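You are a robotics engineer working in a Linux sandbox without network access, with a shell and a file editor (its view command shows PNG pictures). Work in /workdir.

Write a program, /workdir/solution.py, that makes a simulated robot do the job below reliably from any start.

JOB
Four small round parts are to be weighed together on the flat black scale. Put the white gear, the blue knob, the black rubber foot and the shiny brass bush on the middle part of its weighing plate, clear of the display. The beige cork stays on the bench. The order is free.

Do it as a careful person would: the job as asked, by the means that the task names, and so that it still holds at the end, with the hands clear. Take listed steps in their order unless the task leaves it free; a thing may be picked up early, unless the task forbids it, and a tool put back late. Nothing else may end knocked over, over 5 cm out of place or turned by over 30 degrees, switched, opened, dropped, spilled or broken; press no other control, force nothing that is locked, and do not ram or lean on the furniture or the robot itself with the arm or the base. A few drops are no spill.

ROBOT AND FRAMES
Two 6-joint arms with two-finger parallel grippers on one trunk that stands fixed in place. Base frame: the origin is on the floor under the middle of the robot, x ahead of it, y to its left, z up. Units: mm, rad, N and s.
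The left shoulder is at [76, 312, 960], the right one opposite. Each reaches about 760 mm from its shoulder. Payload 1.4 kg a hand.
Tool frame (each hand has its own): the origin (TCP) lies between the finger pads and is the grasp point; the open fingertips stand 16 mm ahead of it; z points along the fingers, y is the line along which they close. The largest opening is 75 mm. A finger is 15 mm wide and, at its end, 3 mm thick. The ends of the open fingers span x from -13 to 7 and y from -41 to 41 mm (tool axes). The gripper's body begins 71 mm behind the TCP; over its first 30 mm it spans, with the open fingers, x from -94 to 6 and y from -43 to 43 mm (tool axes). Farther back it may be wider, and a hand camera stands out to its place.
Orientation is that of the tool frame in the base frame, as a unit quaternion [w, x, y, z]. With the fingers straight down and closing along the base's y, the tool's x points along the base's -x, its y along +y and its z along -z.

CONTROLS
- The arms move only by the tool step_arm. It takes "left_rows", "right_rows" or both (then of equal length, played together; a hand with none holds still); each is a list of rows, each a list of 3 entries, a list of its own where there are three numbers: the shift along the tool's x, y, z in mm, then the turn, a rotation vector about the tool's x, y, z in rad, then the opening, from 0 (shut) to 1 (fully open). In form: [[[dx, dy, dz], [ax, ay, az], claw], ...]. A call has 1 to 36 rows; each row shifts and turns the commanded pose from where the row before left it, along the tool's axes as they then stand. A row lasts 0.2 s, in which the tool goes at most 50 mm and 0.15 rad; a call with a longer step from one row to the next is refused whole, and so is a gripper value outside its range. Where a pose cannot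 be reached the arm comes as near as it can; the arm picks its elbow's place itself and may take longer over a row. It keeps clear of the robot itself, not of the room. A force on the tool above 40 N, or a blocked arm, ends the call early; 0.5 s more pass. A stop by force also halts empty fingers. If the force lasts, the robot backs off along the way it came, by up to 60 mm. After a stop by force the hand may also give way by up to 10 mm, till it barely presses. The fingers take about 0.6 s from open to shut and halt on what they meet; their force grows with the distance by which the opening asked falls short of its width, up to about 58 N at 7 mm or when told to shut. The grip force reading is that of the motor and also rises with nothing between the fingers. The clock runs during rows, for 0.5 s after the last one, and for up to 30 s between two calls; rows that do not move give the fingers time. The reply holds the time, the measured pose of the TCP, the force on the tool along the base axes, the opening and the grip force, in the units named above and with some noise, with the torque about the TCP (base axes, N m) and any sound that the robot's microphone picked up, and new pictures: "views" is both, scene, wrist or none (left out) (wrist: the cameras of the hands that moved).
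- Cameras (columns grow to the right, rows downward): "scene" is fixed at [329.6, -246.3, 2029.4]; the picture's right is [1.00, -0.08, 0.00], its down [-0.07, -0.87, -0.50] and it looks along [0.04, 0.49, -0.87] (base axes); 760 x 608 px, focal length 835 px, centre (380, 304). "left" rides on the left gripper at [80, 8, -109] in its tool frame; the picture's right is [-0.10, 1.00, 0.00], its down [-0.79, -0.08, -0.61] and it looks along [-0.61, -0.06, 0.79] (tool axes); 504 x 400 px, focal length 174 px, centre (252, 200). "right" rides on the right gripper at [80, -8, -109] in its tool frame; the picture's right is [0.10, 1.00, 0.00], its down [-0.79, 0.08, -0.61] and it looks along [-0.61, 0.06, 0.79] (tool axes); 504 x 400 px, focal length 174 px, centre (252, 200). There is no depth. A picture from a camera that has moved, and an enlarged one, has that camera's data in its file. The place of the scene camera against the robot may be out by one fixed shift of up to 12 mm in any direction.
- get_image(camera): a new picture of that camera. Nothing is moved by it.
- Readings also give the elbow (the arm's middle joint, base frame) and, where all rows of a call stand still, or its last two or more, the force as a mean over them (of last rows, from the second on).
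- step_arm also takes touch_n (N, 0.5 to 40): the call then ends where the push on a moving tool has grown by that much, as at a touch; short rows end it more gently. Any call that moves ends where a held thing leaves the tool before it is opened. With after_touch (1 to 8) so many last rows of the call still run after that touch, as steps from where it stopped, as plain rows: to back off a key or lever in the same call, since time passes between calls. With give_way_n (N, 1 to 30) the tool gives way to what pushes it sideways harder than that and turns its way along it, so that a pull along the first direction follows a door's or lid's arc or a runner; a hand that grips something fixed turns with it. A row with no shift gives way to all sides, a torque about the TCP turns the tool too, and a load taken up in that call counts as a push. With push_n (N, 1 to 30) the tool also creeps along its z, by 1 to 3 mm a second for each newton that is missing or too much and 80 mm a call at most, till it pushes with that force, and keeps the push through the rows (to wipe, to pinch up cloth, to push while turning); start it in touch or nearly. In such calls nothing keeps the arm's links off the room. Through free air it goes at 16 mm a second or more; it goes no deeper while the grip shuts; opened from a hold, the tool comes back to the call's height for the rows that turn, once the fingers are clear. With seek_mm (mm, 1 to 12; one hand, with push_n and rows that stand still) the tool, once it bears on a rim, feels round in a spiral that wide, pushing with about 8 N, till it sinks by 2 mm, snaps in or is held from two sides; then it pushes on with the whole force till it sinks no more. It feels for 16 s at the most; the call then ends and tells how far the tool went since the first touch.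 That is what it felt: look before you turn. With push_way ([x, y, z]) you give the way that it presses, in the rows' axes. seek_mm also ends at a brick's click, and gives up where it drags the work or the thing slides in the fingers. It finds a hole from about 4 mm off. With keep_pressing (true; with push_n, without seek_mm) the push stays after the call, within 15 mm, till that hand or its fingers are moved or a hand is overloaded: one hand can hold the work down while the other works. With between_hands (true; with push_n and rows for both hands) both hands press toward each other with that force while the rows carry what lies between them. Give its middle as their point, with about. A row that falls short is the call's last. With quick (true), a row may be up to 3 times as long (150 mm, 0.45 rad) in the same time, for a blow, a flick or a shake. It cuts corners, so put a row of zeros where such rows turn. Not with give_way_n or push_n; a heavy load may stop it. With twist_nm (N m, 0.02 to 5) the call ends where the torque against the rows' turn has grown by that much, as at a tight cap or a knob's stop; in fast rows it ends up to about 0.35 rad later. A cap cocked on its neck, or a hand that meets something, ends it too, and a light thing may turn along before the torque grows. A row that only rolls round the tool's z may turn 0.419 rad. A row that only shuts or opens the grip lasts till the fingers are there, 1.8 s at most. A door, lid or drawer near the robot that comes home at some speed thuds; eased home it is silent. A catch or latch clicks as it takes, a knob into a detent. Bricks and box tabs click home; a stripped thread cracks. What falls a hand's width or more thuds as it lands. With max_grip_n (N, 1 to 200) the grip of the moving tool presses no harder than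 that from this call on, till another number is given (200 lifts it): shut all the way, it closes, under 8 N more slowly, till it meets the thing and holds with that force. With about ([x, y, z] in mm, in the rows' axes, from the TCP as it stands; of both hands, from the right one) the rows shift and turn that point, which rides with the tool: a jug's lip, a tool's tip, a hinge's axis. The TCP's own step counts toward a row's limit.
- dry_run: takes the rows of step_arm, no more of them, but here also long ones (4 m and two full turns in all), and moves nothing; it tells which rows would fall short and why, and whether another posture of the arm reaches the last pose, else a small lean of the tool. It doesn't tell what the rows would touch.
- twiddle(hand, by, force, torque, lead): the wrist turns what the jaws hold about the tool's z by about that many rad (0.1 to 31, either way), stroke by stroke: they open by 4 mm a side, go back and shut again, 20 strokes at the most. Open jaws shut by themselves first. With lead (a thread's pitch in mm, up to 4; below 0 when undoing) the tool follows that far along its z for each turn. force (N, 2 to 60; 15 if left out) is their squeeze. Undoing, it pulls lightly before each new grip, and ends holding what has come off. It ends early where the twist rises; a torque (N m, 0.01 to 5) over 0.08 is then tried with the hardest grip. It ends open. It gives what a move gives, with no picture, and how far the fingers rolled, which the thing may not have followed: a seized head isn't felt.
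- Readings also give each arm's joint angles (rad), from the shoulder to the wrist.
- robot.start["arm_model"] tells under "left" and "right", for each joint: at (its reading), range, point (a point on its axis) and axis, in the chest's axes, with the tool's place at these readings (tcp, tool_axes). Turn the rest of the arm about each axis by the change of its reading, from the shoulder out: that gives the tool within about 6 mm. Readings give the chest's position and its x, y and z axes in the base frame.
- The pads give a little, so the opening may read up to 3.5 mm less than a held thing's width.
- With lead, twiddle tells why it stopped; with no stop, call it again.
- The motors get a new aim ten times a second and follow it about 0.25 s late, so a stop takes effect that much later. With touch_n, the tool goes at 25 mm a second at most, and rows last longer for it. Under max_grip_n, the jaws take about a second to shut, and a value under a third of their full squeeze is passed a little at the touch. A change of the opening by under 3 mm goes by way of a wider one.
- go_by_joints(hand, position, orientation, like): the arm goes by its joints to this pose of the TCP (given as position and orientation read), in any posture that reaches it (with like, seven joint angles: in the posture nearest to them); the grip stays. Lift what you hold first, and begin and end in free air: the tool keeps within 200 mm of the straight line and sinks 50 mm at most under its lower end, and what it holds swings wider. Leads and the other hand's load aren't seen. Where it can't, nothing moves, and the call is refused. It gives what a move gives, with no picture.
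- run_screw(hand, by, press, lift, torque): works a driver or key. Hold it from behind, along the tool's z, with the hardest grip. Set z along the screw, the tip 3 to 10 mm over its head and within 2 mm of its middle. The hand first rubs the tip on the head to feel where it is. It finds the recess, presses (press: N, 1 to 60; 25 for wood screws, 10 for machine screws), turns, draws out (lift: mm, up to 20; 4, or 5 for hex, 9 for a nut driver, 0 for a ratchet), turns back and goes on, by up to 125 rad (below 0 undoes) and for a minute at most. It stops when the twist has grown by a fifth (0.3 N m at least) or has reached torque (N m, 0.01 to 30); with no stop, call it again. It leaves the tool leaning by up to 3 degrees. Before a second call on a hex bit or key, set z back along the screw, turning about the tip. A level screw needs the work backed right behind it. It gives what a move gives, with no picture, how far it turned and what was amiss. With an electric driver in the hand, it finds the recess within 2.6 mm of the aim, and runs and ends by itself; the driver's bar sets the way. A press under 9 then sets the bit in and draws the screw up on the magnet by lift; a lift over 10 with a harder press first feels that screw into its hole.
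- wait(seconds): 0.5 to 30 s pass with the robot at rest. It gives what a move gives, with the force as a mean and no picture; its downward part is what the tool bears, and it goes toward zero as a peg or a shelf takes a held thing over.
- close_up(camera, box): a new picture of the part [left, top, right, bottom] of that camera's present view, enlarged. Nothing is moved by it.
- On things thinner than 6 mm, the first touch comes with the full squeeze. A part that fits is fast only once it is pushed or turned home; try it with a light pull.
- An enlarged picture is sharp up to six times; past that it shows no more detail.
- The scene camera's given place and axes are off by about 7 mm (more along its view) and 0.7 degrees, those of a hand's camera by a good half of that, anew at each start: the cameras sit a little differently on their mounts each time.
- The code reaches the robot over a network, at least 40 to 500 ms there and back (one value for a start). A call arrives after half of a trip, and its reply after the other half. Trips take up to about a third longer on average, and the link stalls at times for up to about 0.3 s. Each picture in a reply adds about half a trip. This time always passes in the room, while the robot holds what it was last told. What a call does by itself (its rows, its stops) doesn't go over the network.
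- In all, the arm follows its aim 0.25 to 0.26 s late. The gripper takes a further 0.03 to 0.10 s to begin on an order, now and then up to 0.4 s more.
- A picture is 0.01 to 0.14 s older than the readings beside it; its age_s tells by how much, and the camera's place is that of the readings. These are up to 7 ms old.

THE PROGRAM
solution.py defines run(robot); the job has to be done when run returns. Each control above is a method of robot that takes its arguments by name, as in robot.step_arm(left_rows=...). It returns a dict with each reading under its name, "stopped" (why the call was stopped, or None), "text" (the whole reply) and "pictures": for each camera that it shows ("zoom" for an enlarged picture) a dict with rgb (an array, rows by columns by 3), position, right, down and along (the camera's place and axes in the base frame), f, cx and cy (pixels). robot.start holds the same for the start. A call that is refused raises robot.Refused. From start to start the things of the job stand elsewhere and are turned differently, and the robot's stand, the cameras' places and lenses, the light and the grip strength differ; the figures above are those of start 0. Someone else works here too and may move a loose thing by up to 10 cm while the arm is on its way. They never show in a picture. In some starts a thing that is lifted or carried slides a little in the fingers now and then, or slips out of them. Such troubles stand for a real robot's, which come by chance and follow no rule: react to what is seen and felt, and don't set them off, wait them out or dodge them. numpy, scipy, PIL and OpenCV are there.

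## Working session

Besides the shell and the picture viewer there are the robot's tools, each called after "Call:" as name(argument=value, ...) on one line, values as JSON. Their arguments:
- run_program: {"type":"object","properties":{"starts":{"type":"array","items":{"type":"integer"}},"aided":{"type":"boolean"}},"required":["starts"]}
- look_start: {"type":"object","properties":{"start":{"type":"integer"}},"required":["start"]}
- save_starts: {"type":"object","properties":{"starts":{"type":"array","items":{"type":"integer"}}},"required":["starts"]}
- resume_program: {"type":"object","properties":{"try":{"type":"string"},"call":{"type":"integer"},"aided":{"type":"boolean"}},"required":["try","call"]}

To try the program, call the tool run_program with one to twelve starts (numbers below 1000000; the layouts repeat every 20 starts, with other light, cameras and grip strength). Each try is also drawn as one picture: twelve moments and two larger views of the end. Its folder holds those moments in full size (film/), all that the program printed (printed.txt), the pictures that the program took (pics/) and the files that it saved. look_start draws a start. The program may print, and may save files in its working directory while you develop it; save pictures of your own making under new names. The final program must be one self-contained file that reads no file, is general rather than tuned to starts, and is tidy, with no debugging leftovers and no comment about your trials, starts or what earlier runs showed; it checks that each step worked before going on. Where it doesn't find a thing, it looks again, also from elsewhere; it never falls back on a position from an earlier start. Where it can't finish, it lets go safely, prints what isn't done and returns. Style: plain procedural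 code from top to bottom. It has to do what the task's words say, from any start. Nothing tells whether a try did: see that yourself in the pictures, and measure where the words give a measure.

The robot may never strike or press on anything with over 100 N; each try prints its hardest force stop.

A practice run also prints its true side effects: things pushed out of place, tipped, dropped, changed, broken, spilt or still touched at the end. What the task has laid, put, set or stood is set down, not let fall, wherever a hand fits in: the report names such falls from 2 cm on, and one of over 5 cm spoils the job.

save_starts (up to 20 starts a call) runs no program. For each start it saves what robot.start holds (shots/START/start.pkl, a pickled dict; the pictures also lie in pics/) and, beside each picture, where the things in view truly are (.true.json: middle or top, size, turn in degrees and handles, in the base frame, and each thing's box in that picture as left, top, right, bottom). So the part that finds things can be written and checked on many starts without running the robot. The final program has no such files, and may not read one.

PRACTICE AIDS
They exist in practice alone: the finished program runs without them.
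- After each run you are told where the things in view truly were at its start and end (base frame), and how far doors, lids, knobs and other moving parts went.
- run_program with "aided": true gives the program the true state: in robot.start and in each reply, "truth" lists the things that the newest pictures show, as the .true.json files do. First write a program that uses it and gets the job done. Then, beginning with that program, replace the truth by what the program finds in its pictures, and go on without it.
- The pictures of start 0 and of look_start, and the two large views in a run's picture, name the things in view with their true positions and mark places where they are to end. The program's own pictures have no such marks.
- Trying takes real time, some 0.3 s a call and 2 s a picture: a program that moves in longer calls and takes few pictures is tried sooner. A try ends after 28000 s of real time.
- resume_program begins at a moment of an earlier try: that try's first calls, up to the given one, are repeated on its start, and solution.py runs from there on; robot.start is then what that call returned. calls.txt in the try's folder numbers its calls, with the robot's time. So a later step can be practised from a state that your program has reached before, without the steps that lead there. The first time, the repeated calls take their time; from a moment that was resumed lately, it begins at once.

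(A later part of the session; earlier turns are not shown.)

```bash
cd /workdir && sed -n 420,800p solution.py
```

```text
    """One for the warm colour of the bench, a half for white glare, else zero."""
    red, green, blue = np.moveaxis(colours.astype(np.float32), -1, 0)
    warm = np.clip((red - blue - 15) / 35, 0, 1) * (green > 0.45 * red) * (green > blue)
    return np.maximum(warm, 0.5 * (green > 225)).astype(np.float32)


def scale_axes(scale):
    """Rows: the scale's x, y and z in the base frame. A scale is [x, y, z of its plate, turn]."""
    return np.array([level(scale[3]), level(scale[3] + np.pi / 2), UP])


def on_plate(scale, points):
    """Points in the scale's own axes, from the middle of its plate."""
    return (points - scale[:3]) @ scale_axes(scale).T


def from_plate(scale, spots):
    return scale[:3] + spots @ scale_axes(scale)


def stands_on_plate(place):
    return place[2] > BENCH + SCALE_HEIGHT / 2


def beyond_scale(scale, points):
    """Level distance of points from the scale's rim; below zero within it."""
    over = np.abs(on_plate(scale, points)[..., :2]) - (SCALE_HALF - SCALE_CORNER)
    return np.linalg.norm(np.maximum(over, 0), axis=-1) + np.minimum(over.max(-1), 0) - SCALE_CORNER


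def margin(name, scale, places):
    """How far within the middle part of the plate the whole of a part lies."""
    off_middle = np.abs(on_plate(scale, places)[..., :2] - [MIDDLE_X, 0]).max(-1)
    return MIDDLE_HALF - THINGS[name]["radius"] - off_middle


def display_contrast(picture, scale):
    """How plainly the frame of the display shows where this pose of the scale puts it."""
    frame = np.array([[DISPLAY_X + x, y, 0] for x in (-12, 12) for y in (-30, 30)])
    points, normals = silhouette(picture, [frame @ scale_axes(scale)], scale[:3])
    across = np.stack([sample(picture["rgb"], points + k * normals) for k in range(-3, 4)])
    return np.tanh(np.ptp(across, axis=0).max(-1) / 30).mean()


def find_scale(picture, last=None):
    """The scale's pose, or None. With its last pose given, a part of it may be hidden."""
    centre, half = ([450, 0, 0], 900) if last is None else ([*last[:2], 0], 300)
    places = grid(half, 5.0) + centre + (BENCH + SCALE_HEIGHT / 2) * UP
    colours, shown = view_from_above(picture, places)
    wood = np.where(shown, woodness(colours), np.float32(0.3))
    allowed = shown if last is None else np.linalg.norm(places[..., :2] - last[:2], axis=-1) < 140
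    found = []
    for turn in np.arange(0, np.pi, np.pi / 36):
        rim = beyond_scale(np.array([0, 0, 0, turn]), grid(160, 5.0))
        around, within = (rim > 5) & (rim < 22), (rim < 0) & (rim > -35)
        scores = cv2.filter2D(wood, -1, around / around.sum() - within / within.sum()) * allowed
        found.append((scores.max(), *places.reshape(-1, 3)[scores.argmax(), :2], turn))

    corner = ring(SCALE_CORNER, count=32) @ Rotation.from_euler("z", 0.1).as_matrix()
    plate = corner + np.sign(corner) * [*(SCALE_HALF - SCALE_CORNER), 0]
    body = np.vstack([plate, plate - (SCALE_HEIGHT - 4) * UP])
    image = woodness(picture["rgb"]) + picture["rgb"][..., 0].clip(0, 160) / np.float32(400)

    def support(at, gap):
        scale = np.array([at[0], at[1], BENCH + SCALE_HEIGHT, at[2]])
        points, normals = silhouette(picture, [at[3] * body @ scale_axes(scale)], scale[:3], 120)
        step = sample(image, points + gap * normals) - sample(image, points - gap * normals)
        return np.tanh(step / 0.6).mean() - 20 * (at[3] - 1) ** 2

    def refined(x, y, turn):
        at = np.array([x, y, turn, 1.0])
        for gap in (4.0, 1.5):
            simplex = at + np.vstack([np.zeros(4), np.diag([3, 3, 0.03, 0.015])])
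            at = optimize.minimize(lambda pose: -support(pose, gap), at, method="Nelder-Mead",
                                   options=dict(initial_simplex=simplex, maxfev=120)).x
        return at

    guesses = [max(found)[1:]] + ([] if last is None else [last[[0, 1, 3]]])
    at = max((refined(*guess) for guess in guesses), key=lambda pose: support(pose, 1.5))
    if support(at, 4.0) < (0.55 if last is None else 0.35):
        return None
    ends = [np.array([at[0], at[1], BENCH + SCALE_HEIGHT, at[2] - flip]) for flip in (0, np.pi)]
    if last is not None:
        return max(ends, key=lambda scale: np.cos(scale[3] - last[3]))
    return max(ends, key=lambda scale: display_contrast(picture, scale))


def bench_grid():
    """Places 2 mm apart and 10 mm over the bench, wherever an arm might reach."""
    return grid(900, 2.0)[190:690] + [450, 0, BENCH + 10]


def spots_on_bench(picture, scale):
    """Places where something small stands out from the wood around it."""
    places = bench_grid()
    colours, shown = view_from_above(picture, places)
    usual = cv2.medianBlur(colours, 35)
    odd = np.tanh(cv2.absdiff(colours, usual).max(-1) / np.float32(35))
    odd = cv2.GaussianBlur(odd, (0, 0), 3.0) - cv2.GaussianBlur(odd, (0, 0), 12.0)
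    odd *= shown & (cv2.blur(woodness(colours), (41, 41)) > 0.25)
    if scale is not None:
        odd *= beyond_scale(scale, places) > 0
    peaks = (odd == ndimage.maximum_filter(odd, 9)) & (odd > 0.12)
    return places[peaks][np.argsort(-odd[peaks])[:40]] - 10 * UP


def share(values, low, high):
    return ramp(values, low, high).mean(-1)


def edge_strength(picture, inside, outside, faint):
    """How well (0 to 1) an edge runs all the way between two rings of pixels."""
    inner, middle, outer = (sample(picture["rgb"], at) for at in (inside, (inside + outside) / 2, outside))
    step = (np.abs(inner - middle) + np.abs(middle - outer)).max(-1)
    weakest = np.sort(np.tanh(step / faint), -1)[:, :step.shape[1] * 2 // 3]
    return weakest.mean(-1) * (0.85 + 0.15 * np.tanh(step / 150).mean(-1))


def ring_pixels(picture, places, radius, height, count=12):
    return project(picture, places[:, None] + ring(radius, height, count))


def top_colours(picture, name, places, *radii):
    """The colours on rings round the thing's top, if it stood at each place."""
    height = THINGS[name]["height"] - 0.5
    return np.hstack([sample(picture["rgb"], ring_pixels(picture, places, radius, height)) for radius in radii])


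def top_likeness(picture, name, places):
    """How well (0 to 1) the colours fit the top of the thing, if it stood at each place."""
    def top(*radii):
        return top_colours(picture, name, places, *radii)

    if name == "bush":
        rim = top(7.0)
        return share(rim[..., 1] - top(3.0)[..., 1], 0, 18) * share(rim[..., 0] - rim[..., 2], -40, -15)
    if name == "gear":
        face = top(7.0, 10.0, 13.0)
        white = face.min(-1) / (face.max(-1) + 10)
        return (share(top(7.0)[..., 1] - top(1.2)[..., 1], 0, 20) * share(white, 0.6, 0.75)
                * share(face[..., 1] / (face[..., 1].max(-1, keepdims=True) + 20), 0.65, 0.8))
    red, green, blue = np.moveaxis(top(3.0, 7.5), -1, 0)
    if name == "knob":
        return share((blue - red) / (blue + red + 20), 0.03, 0.12)
    if name == "foot":
        return share(red, 140, 100) * share(np.ptp([red, green, blue], axis=0), 40, 25)
    return share(green - blue, 10, 25) * share(green / (green.max(-1, keepdims=True) + 1), 0.8, 0.92)


def fits_on_bench(picture, scale):
    """(score, name, place) for each thing at each spot of the bench that stands out."""
    fits = []
    for spot, name in itertools.product(spots_on_bench(picture, scale), THINGS):
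        places = spot + grid(THINGS[name]["radius"] + 3, 1.0).reshape(-1, 3)
        points, normals = silhouette(picture, solids_of(name), spot, 24)
        points = points + (project(picture, places) - project(picture, spot))[:, None]
        gap = 1.6 * picture["f"] / ((spot - np.asarray(picture["position"])) @ picture["along"])
        scores = (edge_strength(picture, points - gap * normals, points + gap * normals, 25.0)
                  * top_likeness(picture, name, places))
        best = scores.argmax()
        wood = woodness(sample(picture["rgb"], points[best] + max(4, 2 * gap) * normals))
        if scale is None or beyond_scale(scale, places[best]) > 0:
            fits.append((scores[best] * min(1.0, (wood > 0.15).mean() / 0.75), name, places[best]))
    return [fit for fit in fits if fit[0] > 0.62]


def fits_on_plate(picture, scale):
    """(score, name, place) for each part where its top fits best on the plate."""
    spots = grid(110, 1.25).reshape(-1, 3)
    places = from_plate(scale, spots)
    places = places[(beyond_scale(scale, places) < 0) & (np.linalg.norm(spots - BUTTON, axis=1) > 14)]
    fits = []
    for name in PARTS:
        *radii, height = THINGS[name]["rim"]
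        inside, outside = (ring_pixels(picture, places, radius, height, 24) for radius in radii)
        scores = edge_strength(picture, inside, outside, THINGS[name]["faint"]) * top_likeness(picture, name, places)
        if name == "bush":
            rim = top_colours(picture, name, places, 6.0, 7.5, 9.0)
            scores *= share(np.sort(rim[..., 0] - rim[..., 2])[:, -12:], 8, 25)
        if name == "foot":
            face = top_colours(picture, name, places, 2.0, 5.0, 8.0, 10.0)[..., 1]
            scores *= ramp(face.std(-1), 10, 4)
        fits.append((scores.max(), name, places[scores.argmax()]))
    return [fit for fit in fits if fit[0] > 0.72]


def with_best(things, fits):
    """The things found so far and the best fits of others, no two at the same place."""
    found = dict(things)
    for _, name, place in sorted(fits, key=lambda fit: -fit[0]):
        if name not in found and all(np.linalg.norm(place - other) > 20 for other in found.values()):
            found[name] = place
    return found


def stray_fits(picture, first, scale, things):
    """(score, name, place) for each missing part, by where its colour has turned up since the first picture.

    This finds a part that has fallen over.
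    """
    places = bench_grid()
    off_scale = beyond_scale(scale, places)
    places = places + SCALE_HEIGHT * (off_scale < 0)[..., None] * UP
    (now, shown), (before, _) = view_from_above(picture, places), view_from_above(first, places)
    contrast = np.minimum(*(cv2.absdiff(cv2.blur(now, (3, 3)), usual).max(-1)
                            for usual in (cv2.blur(before, (3, 3)), cv2.medianBlur(now, 35))))
    new = ramp(contrast / (now.max(-1) + 20.0), 0.05, 0.12) * shown
    new *= (np.abs(on_plate(scale, places)[..., :2] - [DISPLAY_X, 0]) > [12, 30]).any(-1)
    ground = (np.minimum(woodness(now), woodness(cv2.medianBlur(before, 31))) > 0.3) | (off_scale < 6)
    for name, place in things.items():
        taken = np.linalg.norm((places - place)[..., :2], axis=-1) < THINGS[name]["radius"] + 6
        new, ground = new * ~taken, ground | taken
    around = np.abs(np.linalg.norm(grid(40, 2.0), axis=-1) - 33) < 5
    alone = ramp(cv2.filter2D(ground.astype(np.float32), -1, around / around.sum()), 0.75, 0.92)
    fits = []
    for name in set(PARTS) - set(things):
        scores = alone * cv2.GaussianBlur(new * colour_match(name, now), (0, 0), THINGS[name]["radius"] / 4)
        fits.append((scores.max(), name, places.reshape(-1, 3)[scores.argmax()] - 10 * UP))
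    return [fit for fit in fits if fit[0] > 0.43]


# ---------------------------------------------------------------- looking with a hand's camera

def close_up(robot, camera, whole, point, width):
    """An enlarged picture of so many mm round a point, given a whole picture of that camera."""
    size = np.array(whole["rgb"].shape[1::-1])
    depth = max((point - np.asarray(whole["position"])) @ whole["along"], 1.0)
    half = size / 2 * min(width * whole["f"] / depth / size[1], 1.0)
    middle = np.clip(project(whole, point), half, size - half)
    box = np.round([*(middle - half), *(middle + half)]).astype(int).tolist()
    return robot.close_up(camera=camera, box=box)["pictures"]["zoom"]


def hand_close_up(robot, arm, point, width):
    first = dict(name=arm["name"])
    take_readings(first, robot.start)
    as_at_first = first["position"] + first["axes"] @ ((point - arm["position"]) @ arm["axes"])
    return close_up(robot, arm["name"], robot.start["pictures"][arm["name"]], as_at_first, width)


def measure_mount(robot, arm):
    """How far the camera is off its given place (tool axes), from the open fingertips, or None."""
    between = arm["position"] + arm["axes"] @ FINGERTIPS
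    picture = hand_close_up(robot, arm, between, 95.0)
    tip = np.array([[0, 0.4, 0], [0, 2.8, 0], [-10, 0, 0], [-18, 0, -16], [2, 5.3, -16]])
    tips = [(tip + [0, arm["width"] / 2, 0]) * [1, side, 1] @ arm["axes"].T for side in (-1, 1)]

    def outline(place):
        points, normals = silhouette(picture, tips, place, 80)
        ends = project(picture, np.array([tips[0][0], tips[1][0]]) + place)
        near = np.linalg.norm(points[:, None] - ends, axis=-1).min(1) < 0.065 * picture["f"]
        return points[near], normals[near]

    seen, support = fit_outline(picture, "fingers", outline, between, 15, 12)
    return (between - seen) @ arm["axes"] if support > 0.85 else None


def calibrate(robot, arm):
    """Hold the fingers against plain wood and find out how the hand's camera sits."""
    def plainness(bearing):
        backdrop = pose_at(arm, 490.0, bearing, BENCH, 0.0)[:3] + grid(90, 10.0)
        return woodness(view_from_above(robot.start["pictures"]["scene"], backdrop)[0]).mean() - 0.1 * abs(bearing)

    for bearing in sorted(np.linspace(-0.7, 0.7, 9), key=plainness, reverse=True)[:4]:
        if arm["mount"] is None:
            arm["opening"] = FULL_OPENING
            if travel(robot, arm, pose_at(arm, 330.0, bearing, TRAVEL_Z + 15, 0.45)):
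                arm["mount"] = measure_mount(robot, arm)
    return arm["mount"] is not None


def look_at(robot, arm, part, across, along, other_rests=()):
    """The part with its place, in terms of the arm's readings, found anew; None if it isn't near there.

    It keeps its solids unless one of the other rests fits far better.
    """
    mount = arm["axes"] @ arm["mount"]
    guess = part["place"] - mount
    picture = hand_close_up(robot, arm, guess + 8 * UP, 2 * across + 70.0)

    def fit(solids):
        place, support = fit_outline(picture, part["name"], lambda at: silhouette(picture, solids, at),
                                     guess, across, along, part["on_black"])
        return dict(part, place=place + mount, solids=solids, support=support)

    best = fit(part["solids"])
    if best["support"] < 0.8:
        better = [other for other in map(fit, other_rests) if other["support"] > best["support"] + 0.1]
        best = max([best, *better], key=lambda other: other["support"])
    return best if best["support"] > (0.33 if part["by_scale"] else 0.6) else None


# ---------------------------------------------------------------- surveying the bench

def views(robot, arms):
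    """(camera, picture): the scene with the arms folded in three ways, then from each raised hand."""
    for outward in (0.0, 0.9, -0.5):
        for arm in arms:
            park(robot, arm, outward * np.sign(arm["base"][1]))
        yield "scene", robot.get_image(camera="scene")["pictures"]["scene"]
    for arm in arms:
        for bearing in (-0.6, -0.1, 0.4):
            arm["opening"] = FULL_OPENING
            travel(robot, arm, pose_at(arm, 400.0, bearing * np.sign(arm["base"][1]), BENCH + 145, 0.4))
            yield arm["name"], robot.get_image(camera=arm["name"])["pictures"][arm["name"]]
        park(robot, arm)


def survey(robot, arms, first):
    """Find the scale and the things, taking further views for as long as something is missing."""
    scale, things = None, {}
    for camera, picture in views(robot, arms):
        if scale is None:
            scale = find_scale(picture)
        fits = fits_on_bench(picture, scale)
        if camera != "scene":
            fits = [fit for fit in fits if np.linalg.norm(fit[2] - picture["position"]) < 380]
        elif scale is not None:
            plate = close_up(robot, camera, picture, scale[:3], 260)
            things = with_best(things, fits + fits_on_plate(plate, scale))
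            fits = [] if set(PARTS) <= set(things) else stray_fits(picture, first, scale, things)
        things = with_best(things, fits)
        if scale is not None and set(PARTS) <= set(things):
            break
    for arm in arms:
        park(robot, arm)
    return scale, things

# ---------------------------------------------------------------- choosing grips and spots

def hand_balls(opening):
    """Balls [x, y, z, radius] in the tool frame that cover the fingers, the body and the camera."""
    side = [[x, opening / 2 + 1.5 + 0.14 * back, 14.5 - back, 1.5 + 0.14 * back]
            for back in (0, 9, 20, 35) for x in (3.5 - 0.14 * back, -6 - 0.3 * back)]
    side += [[-4, opening / 2 + 15, -62, 12], [-4, 33, -81, 15], [-84, 33, -81, 15],
             [45, 5, -118, 18], [87, 9, -118, 18]]
    return np.vstack([side, np.multiply(side, [1, -1, 1, 1])])


def obstacles(points, scale, things):
    """For the scale and each thing: the level distance of the points from it, and its top."""
    found = [(beyond_scale(scale, points), scale[2])]
    for name, place in things.items():
        away = np.linalg.norm(points[..., :2] - place[:2], axis=-1) - THINGS[name]["radius"]
        found.append((away, place[2] + THINGS[name]["height"]))
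    return found


def centres_at(poses, balls):
    return poses[..., None, :3] + np.einsum("...ij,kj->...ki", tool_axes(poses), balls[:, :3])


def room_round(poses, opening, floor, scale, things):
    """The least gap between the hand and anything but the floor under its fingers."""
    balls = hand_balls(opening)
    centres = centres_at(poses, balls)
    gaps = []
    for away, top in [(-np.inf, BENCH), *obstacles(centres, scale, things)]:
        gap = np.maximum(away, centres[..., 2] - top) - balls[:, 3]
        gaps.append(gap[..., (balls[:, 2] < -50) | (top > floor + 1)].min(-1))
    return np.min(gaps, 0)


def grip_pose(name, place, heading, lean):
    """The pose, or poses, in which the pads lie across the axis of a part at a place."""
    x, y, z, heading, lean = np.broadcast_arrays(*np.moveaxis(place, -1, 0), heading, lean)
    back = 8 * np.sin(lean) + 2 * np.cos(lean)
    up = THINGS[name]["tips"] + FINGERTIPS[2] * np.cos(lean) + FINGERTIPS[0] * np.sin(lean)
    return np.stack([x - back * np.cos(heading), y - back * np.sin(heading), z + up, heading, lean, 0 * lean], -1)


def tightness(spare, comfort):
    """A cost that is small with much to spare, and endless with nothing."""
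    return np.where(spare > 0, 3 * np.exp(-np.abs(spare) / comfort), np.inf)


def best_grips(arm, name, places, costs, offset, opening, scale, others):
    """For each lean, the best pose that holds the part at one of the places, and its cost."""
    swings = np.radians(np.arange(-60.0, 61.0, 15.0))
    headings = polar(arm, places)[1][:, None] + swings
    poses = grip_pose(name, places[:, None], headings, LEANS[:, None, None])
```

```bash
cd /workdir && sed -n 800,1140p solution.py; cmp solution.py runs/030_start134/solution.py && echo same
```

```text
    poses = grip_pose(name, places[:, None], headings, LEANS[:, None, None])
    slack = reach_left(arm, shifted(poses, offset))[0]
    in_range = reach_left(arm, poses)[1] & reach_left(arm, shifted(poses, 90 * UP))[1]
    costs = (costs[:, None] + tightness(room_round(poses, opening, places[0, 2], scale, others), 5.0)
             + tightness(slack - LEAST_SLACK, 10.0) + np.where(in_range, 0.4 * swings ** 2, np.inf))
    costs, poses = costs.reshape(len(LEANS), -1), poses.reshape(len(LEANS), -1, 6)
    return poses[np.arange(len(LEANS)), costs.argmin(1)], costs.min(1)


def but(things, name):
    return {other: place for other, place in things.items() if other != name}


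def plate_offset(arm):
    return arm["offset"] if arm["plate_offset"] is None else arm["plate_offset"]


def taking_grips(arm, name, scale, things):
    return best_grips(arm, name, things[name][None], np.zeros(1), arm["offset"],
                      THINGS[name]["opening"], scale, but(things, name))


def crowding(name, places, scale, others):
    """The cost of standing a part at these places, for nearness to the border and to other things."""
    gaps = [away - THINGS[name]["radius"] for away, _ in obstacles(places, scale, others)[1:]]
    return tightness(margin(name, scale, places) - 4, 7.0) + sum(tightness(gap - 4, 7.0) for gap in gaps)


def share_out(arms, names, scale, things):
    """An arm and a spot on the plate for each named part, so that all fit and can be reached."""
    spots = grid(54, 3.0).reshape(-1, 3) + [MIDDLE_X, 0, 0]
    places = from_plate(scale, spots)
    staying = {name: place for name, place in things.items() if name not in names}

    def strain(arm, points):
        distance = polar(arm, points)[0]
        return np.exp((distance - 650) / 25) + distance / 1000

    strains = {name: np.array([strain(arm, places + plate_offset(arm)) + strain(arm, things[name]) for arm in arms])
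               for name in names}
    alone = {name: strains[name].min(0) + crowding(name, places, scale, staying) for name in names}

    def costs(name, chosen, share):
        gaps = [np.linalg.norm(spots - spots[k], axis=1) - THINGS[name]["radius"] - THINGS[other]["radius"]
                for other, k in but(chosen, name).items()]
        return alone[name] + share * sum(tightness(gap - 4, 7.0) for gap in gaps)

    quarters = [np.linalg.norm(spots - [MIDDLE_X + x, y, 0], axis=1).argmin() for x in (-30, 30) for y in (-30, 30)]
    choices = [dict(zip(names, first)) for first in itertools.permutations(quarters, len(names))]
    for chosen in choices:
        for name in names * 5:
            chosen[name] = costs(name, chosen, 1.0).argmin()
    best = min(choices, key=lambda chosen: sum(costs(name, chosen, 0.5)[k] for name, k in chosen.items()))
    return [(arms[strains[name][:, k].argmin()], name, spots[k]) for name, k in best.items()]


def putting_grips(arm, name, spot, scale, things):
    others = but(things, name)
    steps = grid(15, 5.0).reshape(-1, 3)
    places = from_plate(scale, spot + steps)
    costs = crowding(name, places, scale, others) + ((steps / 12) ** 2).sum(1)
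    return best_grips(arm, name, places, costs, plate_offset(arm), THINGS[name]["grip"] + LEAVING_SPARE, scale, others)


def tilt_cost(tilt):
    """The cost of setting a part down at another lean than it was taken with."""
    return np.where(np.abs(tilt) < np.radians(13), (tilt / np.radians(9)) ** 2, np.inf)


def plan(arm, name, spot, scale, things):
    """The cost of moving a part to a spot, and the grip; no grip if it must be drawn in first."""
    grips, taking = taking_grips(arm, name, scale, things)
    putting = putting_grips(arm, name, spot, scale, things)[1]
    costs = taking + (putting + tilt_cost(LEANS - LEANS[:, None])).min(1) + 0.5 * (LEANS - 0.4) ** 2
    far_out = taking.min() > 0.9 and polar(arm, things[name])[0] > EASY_REACH + 10
    if far_out or costs.min() == np.inf:
        return putting.min() + 20, None
    return costs.min(), grips[costs.argmin()]

# ---------------------------------------------------------------- handling a part

def learn_offset(arm, part, seen):
    """Keep how far the arm's place of a part is off the scene camera's, unless its outline was faint."""
    if part["support"] > 0.8 or arm["offset"] is USUAL_OFFSET:
        arm["offset"] = part["place"] - seen


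def sight_from_above(robot, arm, name, seen, offset, pose, scale):
    """Go over the pose and find the part with the hand's camera. None if it isn't about where it was seen.

    On or against the scale less of its outline shows, so the search keeps closer to that place.
    """
    if not travel(robot, arm, shifted(pose, offset)):
        return None
    part = dict(name=name, place=seen + offset, solids=solids_of(name),
                on_black=stands_on_plate(seen), by_scale=beyond_scale(scale, seen) < 45)
    across, along = (32, 20) if part["by_scale"] and offset is not USUAL_OFFSET else (50, 40)
    return look_at(robot, arm, part, across, along, tipped_solids(name))


def locate(robot, arm, name, pose, opening, look_around, scale, things):
    """Hover over a part with this opening. Gives it as the hand's camera finds it, or None.

    Where the two cameras differ in a new way, the scene is surveyed again to see that the part is still there.
    """
    seen = things[name]
    offset = plate_offset(arm) if stands_on_plate(seen) else arm["offset"]
    for _ in range(3):
        arm["opening"] = opening
        part = sight_from_above(robot, arm, name, seen, offset, pose, scale)
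        if part is None:
            break
        if offset is not USUAL_OFFSET and np.linalg.norm(part["place"] - seen - offset) < 22:
            learn_offset(arm, part, seen)
            return part
        offset = part["place"] - seen
        _, now = look_around()
        if name not in now or np.linalg.norm(now[name] - seen) > 7:
            break
    print(f"The {name} isn't where it was seen.")
    return None


def home_in(robot, arm, part, pose_for, heights):
    """Come down toward pose_for(place), looking anew at each height. Gives the part as last seen, or None."""
    for height in heights:
        if not settle(robot, arm, above(arm, pose_for(part["place"]), height), [2.5, 2.5, 4.0]):
            return None
        closer = look_at(robot, arm, part, 15, 12)
        if closer is not None and np.linalg.norm(closer["place"] - part["place"]) < 7 + 0.3 * height:
            part = closer
        elif not part["by_scale"] or part["support"] > 0.85:
            print(f"The {part['name']} doesn't show where it did from higher up.")
            return None
    return part


def pressing_pose(arm, name, place, side):
    """The pose, with the hand rolled on its side, that hooks the shut fingertips over a part's top."""
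    bearing = polar(arm, place)[1]
    top_radius = THINGS[name]["solids"][-1][-1][0]
    tips = place + (THINGS[name]["height"] + 2) * UP + (top_radius + 2) * level(bearing)
    for lean in np.radians(np.arange(45.0, 69.0)):
        pose = np.array([*tips, bearing - side * np.radians(14), lean, side * np.radians(84)])
        pose = shifted(pose, -tool_axes(pose) @ FINGERTIPS)
        if reach_left(arm, pose)[0] > 12:
            break
    return drawn_in(arm, pose, LEAST_SLACK)


def plan_slide(arm, name, scale, things):
    """The side to roll the hand to, and the shift that draws a part in where there is most room."""
    seen, others = things[name], but(things, name)
    distance, bearing = polar(arm, seen)
    length = 30.0 if stands_on_plate(seen) else np.clip(distance - EASY_REACH, 30.0, 160.0)

    def hindrance(choice):
        side, swing = choice
        shifts = -np.linspace(0, length, 12)[:, None] * level(bearing + swing)
        poses = shifted([pressing_pose(arm, name, seen, side)] * len(shifts), shifts)
        gaps = [away - THINGS[name]["radius"] for away, _ in obstacles(seen + shifts, scale, others)]
        if stands_on_plate(seen):
            gaps[0] = margin(name, scale, seen + shifts)
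        gaps.append(room_round(poses, 0.0, seen[2], scale, others))
        return (np.maximum(15 - np.array(gaps), 0) ** 2).sum(0).mean() + abs(swing)

    side, swing = min(itertools.product((-1, 1), np.linspace(-1, 1, 9)), key=hindrance)
    return side, -length * level(bearing + swing)


def draw_in(robot, arm, name, look_around, scale, things):
    """Slide a part that is too far out or too hemmed in for a grip toward the arm, under the fingertips."""
    side, shift = plan_slide(arm, name, scale, things)
    part = locate(robot, arm, name, pressing_pose(arm, name, things[name], side), 0.0, look_around, scale, things)
    if part is None:
        return
    taller = max(np.vstack(part["solids"])[:, 2].max() - THINGS[name]["height"], 0)

    def pose_for(at):
        return pressing_pose(arm, name, at + taller * UP, side)

    part = home_in(robot, arm, part, pose_for, (30, 12))
    if part is None or not touch_down(robot, arm, pose_for(part["place"])):
        return
    count = int(np.linalg.norm(shift) / 20) + 1
    for _ in range(count):
        pose = shifted(arm["pose"], shift / count)
        pose[2] = arm["position"][2] - PRESS
        if not move(robot, arm, pose, 6.0):
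            return


def holds(arm, name):
    return 5 < arm["width"] < 2 * THINGS[name]["radius"] + 8


def take(robot, arm, name, grip, spot, look_around, scale, things):
    """Grip a part. Gives the pose in which it was gripped, or None."""
    part = locate(robot, arm, name, grip, FULL_OPENING, look_around, scale, things)
    if part is None:
        return None
    _, grip = plan(arm, name, spot, scale, things)
    if grip is None or not travel(robot, arm, shifted(grip, arm["offset"])):
        return None
    arm["opening"] = THINGS[name]["opening"]

    def pose_for(at):
        return grip_pose(name, at, grip[3], grip[4])

    part = home_in(robot, arm, part, pose_for, (THINGS[name]["height"] + 10, 5))
    if part is None or not settle(robot, arm, pose_for(part["place"]), 1.5):
        return None
    learn_offset(arm, part, things[name])
    set_opening(robot, arm, 0.0)
    if holds(arm, name):
        return np.array([*arm["position"], *grip[3:]])
    print(f"The grip missed the {name}.")
    set_opening(robot, arm, THINGS[name]["opening"])
    return None


def carry(robot, arm, name, goal, offsets, scale, others):
    """Carry a part to just over the goal, no higher than it takes to clear what is on the way."""
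    path = path_to(arm, goal)
    underside = -grip_pose(name, np.zeros(3), goal[3], goal[4])[:3]
    rim = (underside + ring(THINGS[name]["radius"], count=8)) @ tool_axes(goal)
    balls = np.vstack([hand_balls(arm["width"]), np.pad(rim, ((0, 0), (0, 1)))])
    centres = centres_at(shifted(path, -np.linspace(*offsets, len(path))), balls)
    ground = np.max([top - 0.6 * np.maximum(away - 20, 0) for away, top in obstacles(centres, scale, others)], 0)
    lift = (np.maximum(ground, BENCH) + CARRY_GAP + balls[:, 3] - centres[..., 2]).max(-1)
    path = shifted(path, lift[:, None] * UP)
    return move(robot, arm, path[0], 8.0) and holds(arm, name) and follow(robot, arm, paced(arm, path, 16.0))


def release(robot, arm, name):
    """Stop pressing down, then open the fingers a little."""
    move(robot, arm, np.array([*arm["position"], *arm["pose"][3:]]))
    set_opening(robot, arm, max(arm["width"], THINGS[name]["grip"]) + LEAVING_SPARE)


def put_on_scale(robot, arm, name, taken, spot, scale, things):
    """Set the held part on the plate, or else back.

    Gives its place on the plate by the arm's readings, or None.
    """
    offset = arm["offset"]
    for _ in range(4):
        grips, costs = putting_grips(arm, name, spot, scale, things)
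        costs = costs + tilt_cost(LEANS - taken[4])
        if costs.min() == np.inf:
            break
        grip = grips[costs.argmin()]
        goal = shifted(grip, plate_offset(arm))
        arrived = carry(robot, arm, name, goal, (offset, plate_offset(arm)), scale, but(things, name))
        if not holds(arm, name):
            print(f"The {name} slipped out of the fingers.")
            return None
        offset = plate_offset(arm)
        now = find_scale(robot.get_image(camera="scene")["pictures"]["scene"], scale)
        if now is not None and np.linalg.norm((now - scale) * [1, 1, 0, 60]) > 12:
            print("The scale has been moved.")
            things = {other: from_plate(now, on_plate(scale, place)) if stands_on_plate(place) else place
                      for other, place in things.items()}
            scale = now
        elif arrived and touch_down(robot, arm, goal):
            place = arm["position"] - grip_pose(name, np.zeros(3), grip[3], grip[4])[:3]
            release(robot, arm, name)
            return place
    print(f"The {name} can't be set on the scale now, so it goes back.")
    carry(robot, arm, name, taken, (offset, arm["offset"]), scale, but(things, name))
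    if holds(arm, name):
        touch_down(robot, arm, taken)
    release(robot, arm, name)
    return None


# ---------------------------------------------------------------- the job

def next_move(arms, names, tries, scale, things):
    """The arm, part, spot and grip to go on with: far spots first, and failed parts last.

    Where no part can go to the spot allotted to it, any arm and spot will do. None if there is no way.
    """
    def rank(choice):
        arm, name, spot, cost, _ = choice
        return 0.2 * cost + 2 * tries[name] - polar(arm, from_plate(scale, spot))[0] / 50

    any_spot = grid(45, 30.0).reshape(-1, 3) + [MIDDLE_X, 0, 0]
    for allotted in (share_out(arms, names, scale, things), itertools.product(arms, names, any_spot)):
        choices = [(arm, name, spot, *plan(arm, name, spot, scale, things)) for arm, name, spot in allotted]
        arm, name, spot, cost, grip = min(choices, key=rank)
        if cost < np.inf:
            return arm, name, spot, grip
    return None


def run(robot):
    arms = [new_arm(robot, name) for name in ("left", "right")]
    tries = dict.fromkeys(PARTS, 0)
    _, first_picture = next(views(robot, arms))

    def look_around():
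        return survey(robot, arms, first_picture)

    scale, things = look_around()
    while scale is not None:
        names = [name for name in PARTS
                 if name in things and margin(name, scale, things[name]) < 0 and tries[name] < MOST_TRIES]
        chosen = next_move(arms, names, tries, scale, things) if names else None
        if chosen is None:
            break
        arm, name, spot, grip = chosen
        tries[name] += 1
        place = None
        if not calibrate(robot, arm):
            print(f"The {arm['name']} camera doesn't show the fingertips plainly.")
        elif grip is None:
            draw_in(robot, arm, name, look_around, scale, things)
        else:
            taken = take(robot, arm, name, grip, spot, look_around, scale, things)
            if taken is not None:
                place = put_on_scale(robot, arm, name, taken, spot, scale, things)
        scale, things = look_around()
        if place is not None and name in things and np.linalg.norm(place - things[name] - plate_offset(arm)) < 30:
            arm["plate_offset"] = place - things[name]

    if scale is None:
        print("Not done: the scale wasn't found.")
        return
    for name in PARTS:
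        if name not in things:
            print(f"Not done: the {name} wasn't found.")
        elif margin(name, scale, things[name]) < 0:
            print(f"Not done: the {name} isn't on the middle of the plate.")
        else:
            print(f"The {name} is {margin(name, scale, things[name]):.0f} mm within the middle of the plate.")
same
```

View /workdir/runs/030_start134/film.png

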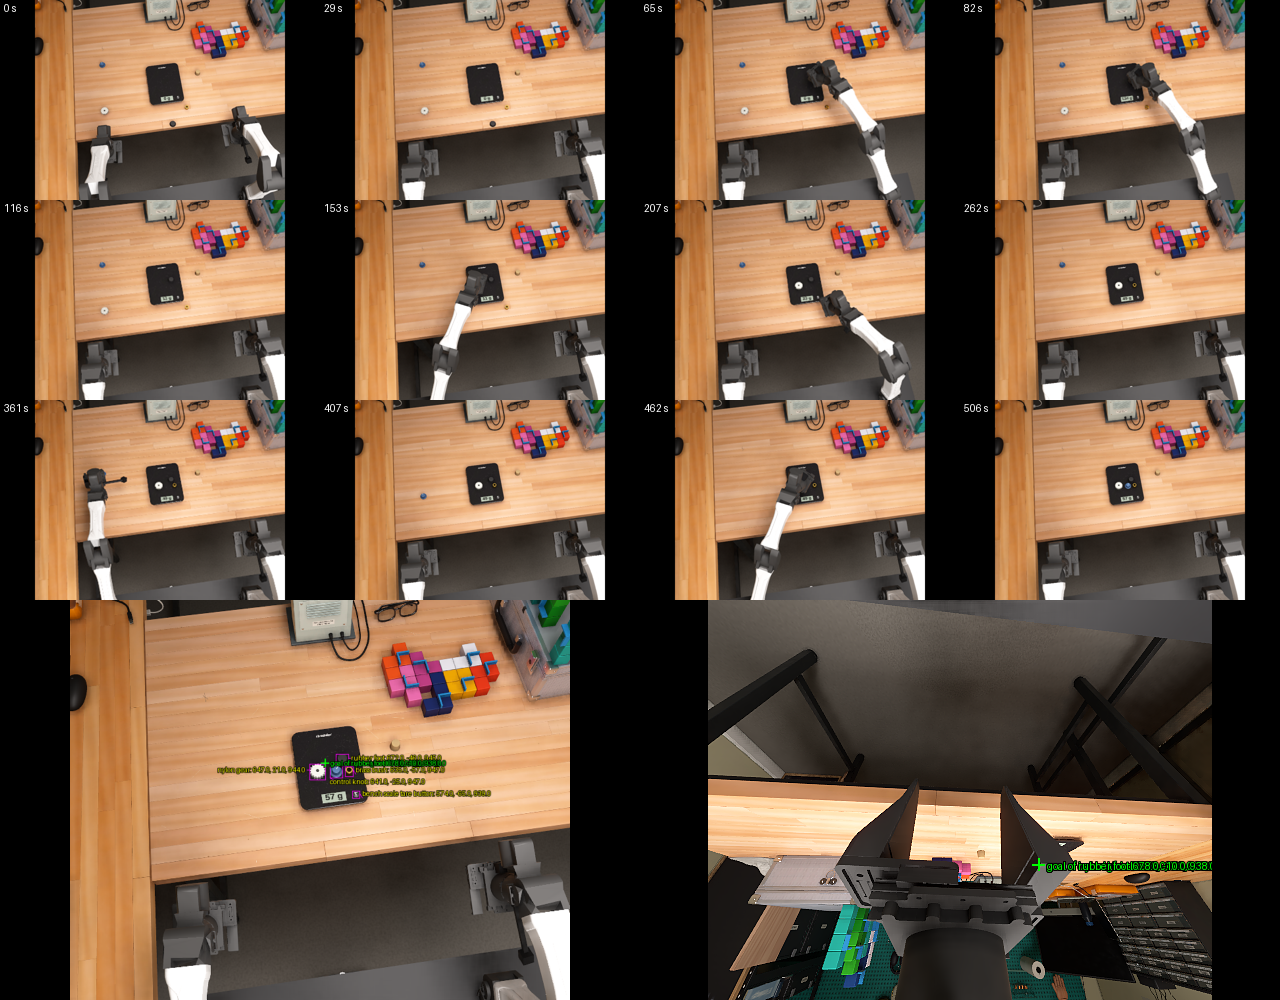

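```bash
cd /workdir && cp solution.py dev/solution_run030.py && python - <<'E'
import re,ast
s=open('solution.py').read()
t=re.sub(r'\n+(# -{20,})', r'\n\n\n\1', s)
assert ast.dump(ast.parse(s))==ast.dump(ast.parse(t))
open('solution.py','w').write(t)
E
diff dev/solution_run030.py solution.py; grep -n "open(\|truth\|imwrite\|pickle" solution.py; python -m pyflakes solution.py 2>&1 | head; ls dev
```

```text
747a748
> 
877a879
> 
python3.13: No module named pyflakes
collect.py
data.py
dbg.py
ed.py
exp_head.py
final.sh
kin.py
lay.py
m0.png
m1.png
m2.png
m3.png
m4.png
mk.sh
mont.py
p0_head.py
p1_motion.py
p2_fit.py
p3_scene.py
p4_hand.py
p4b_survey.py
p5_plan.py
p6_do.py
simband.py
size.py
size2.py
sol_018.py
solution_run030.py
t1.py
t2.py
t3.py
t4.py
t5.py
t6.py
t7.py
t8.py
tcol.py
thand.py
tips.py
tlook.py
tpl.py
tpl2.py
tplan.py
tplan2.py
tplate.py
tscene.py
tstray.py
v.png
vend.py
vfail.py
vkeep.py
vplate.py
w.png
wood.py
x_cam.py
x_drag.py
x_drop.py
x_moved.py
x_osc.py
x_osc2.py
x_platelook.py
x_recover.py
x_slip.py
x_views.py
x_window.py
```

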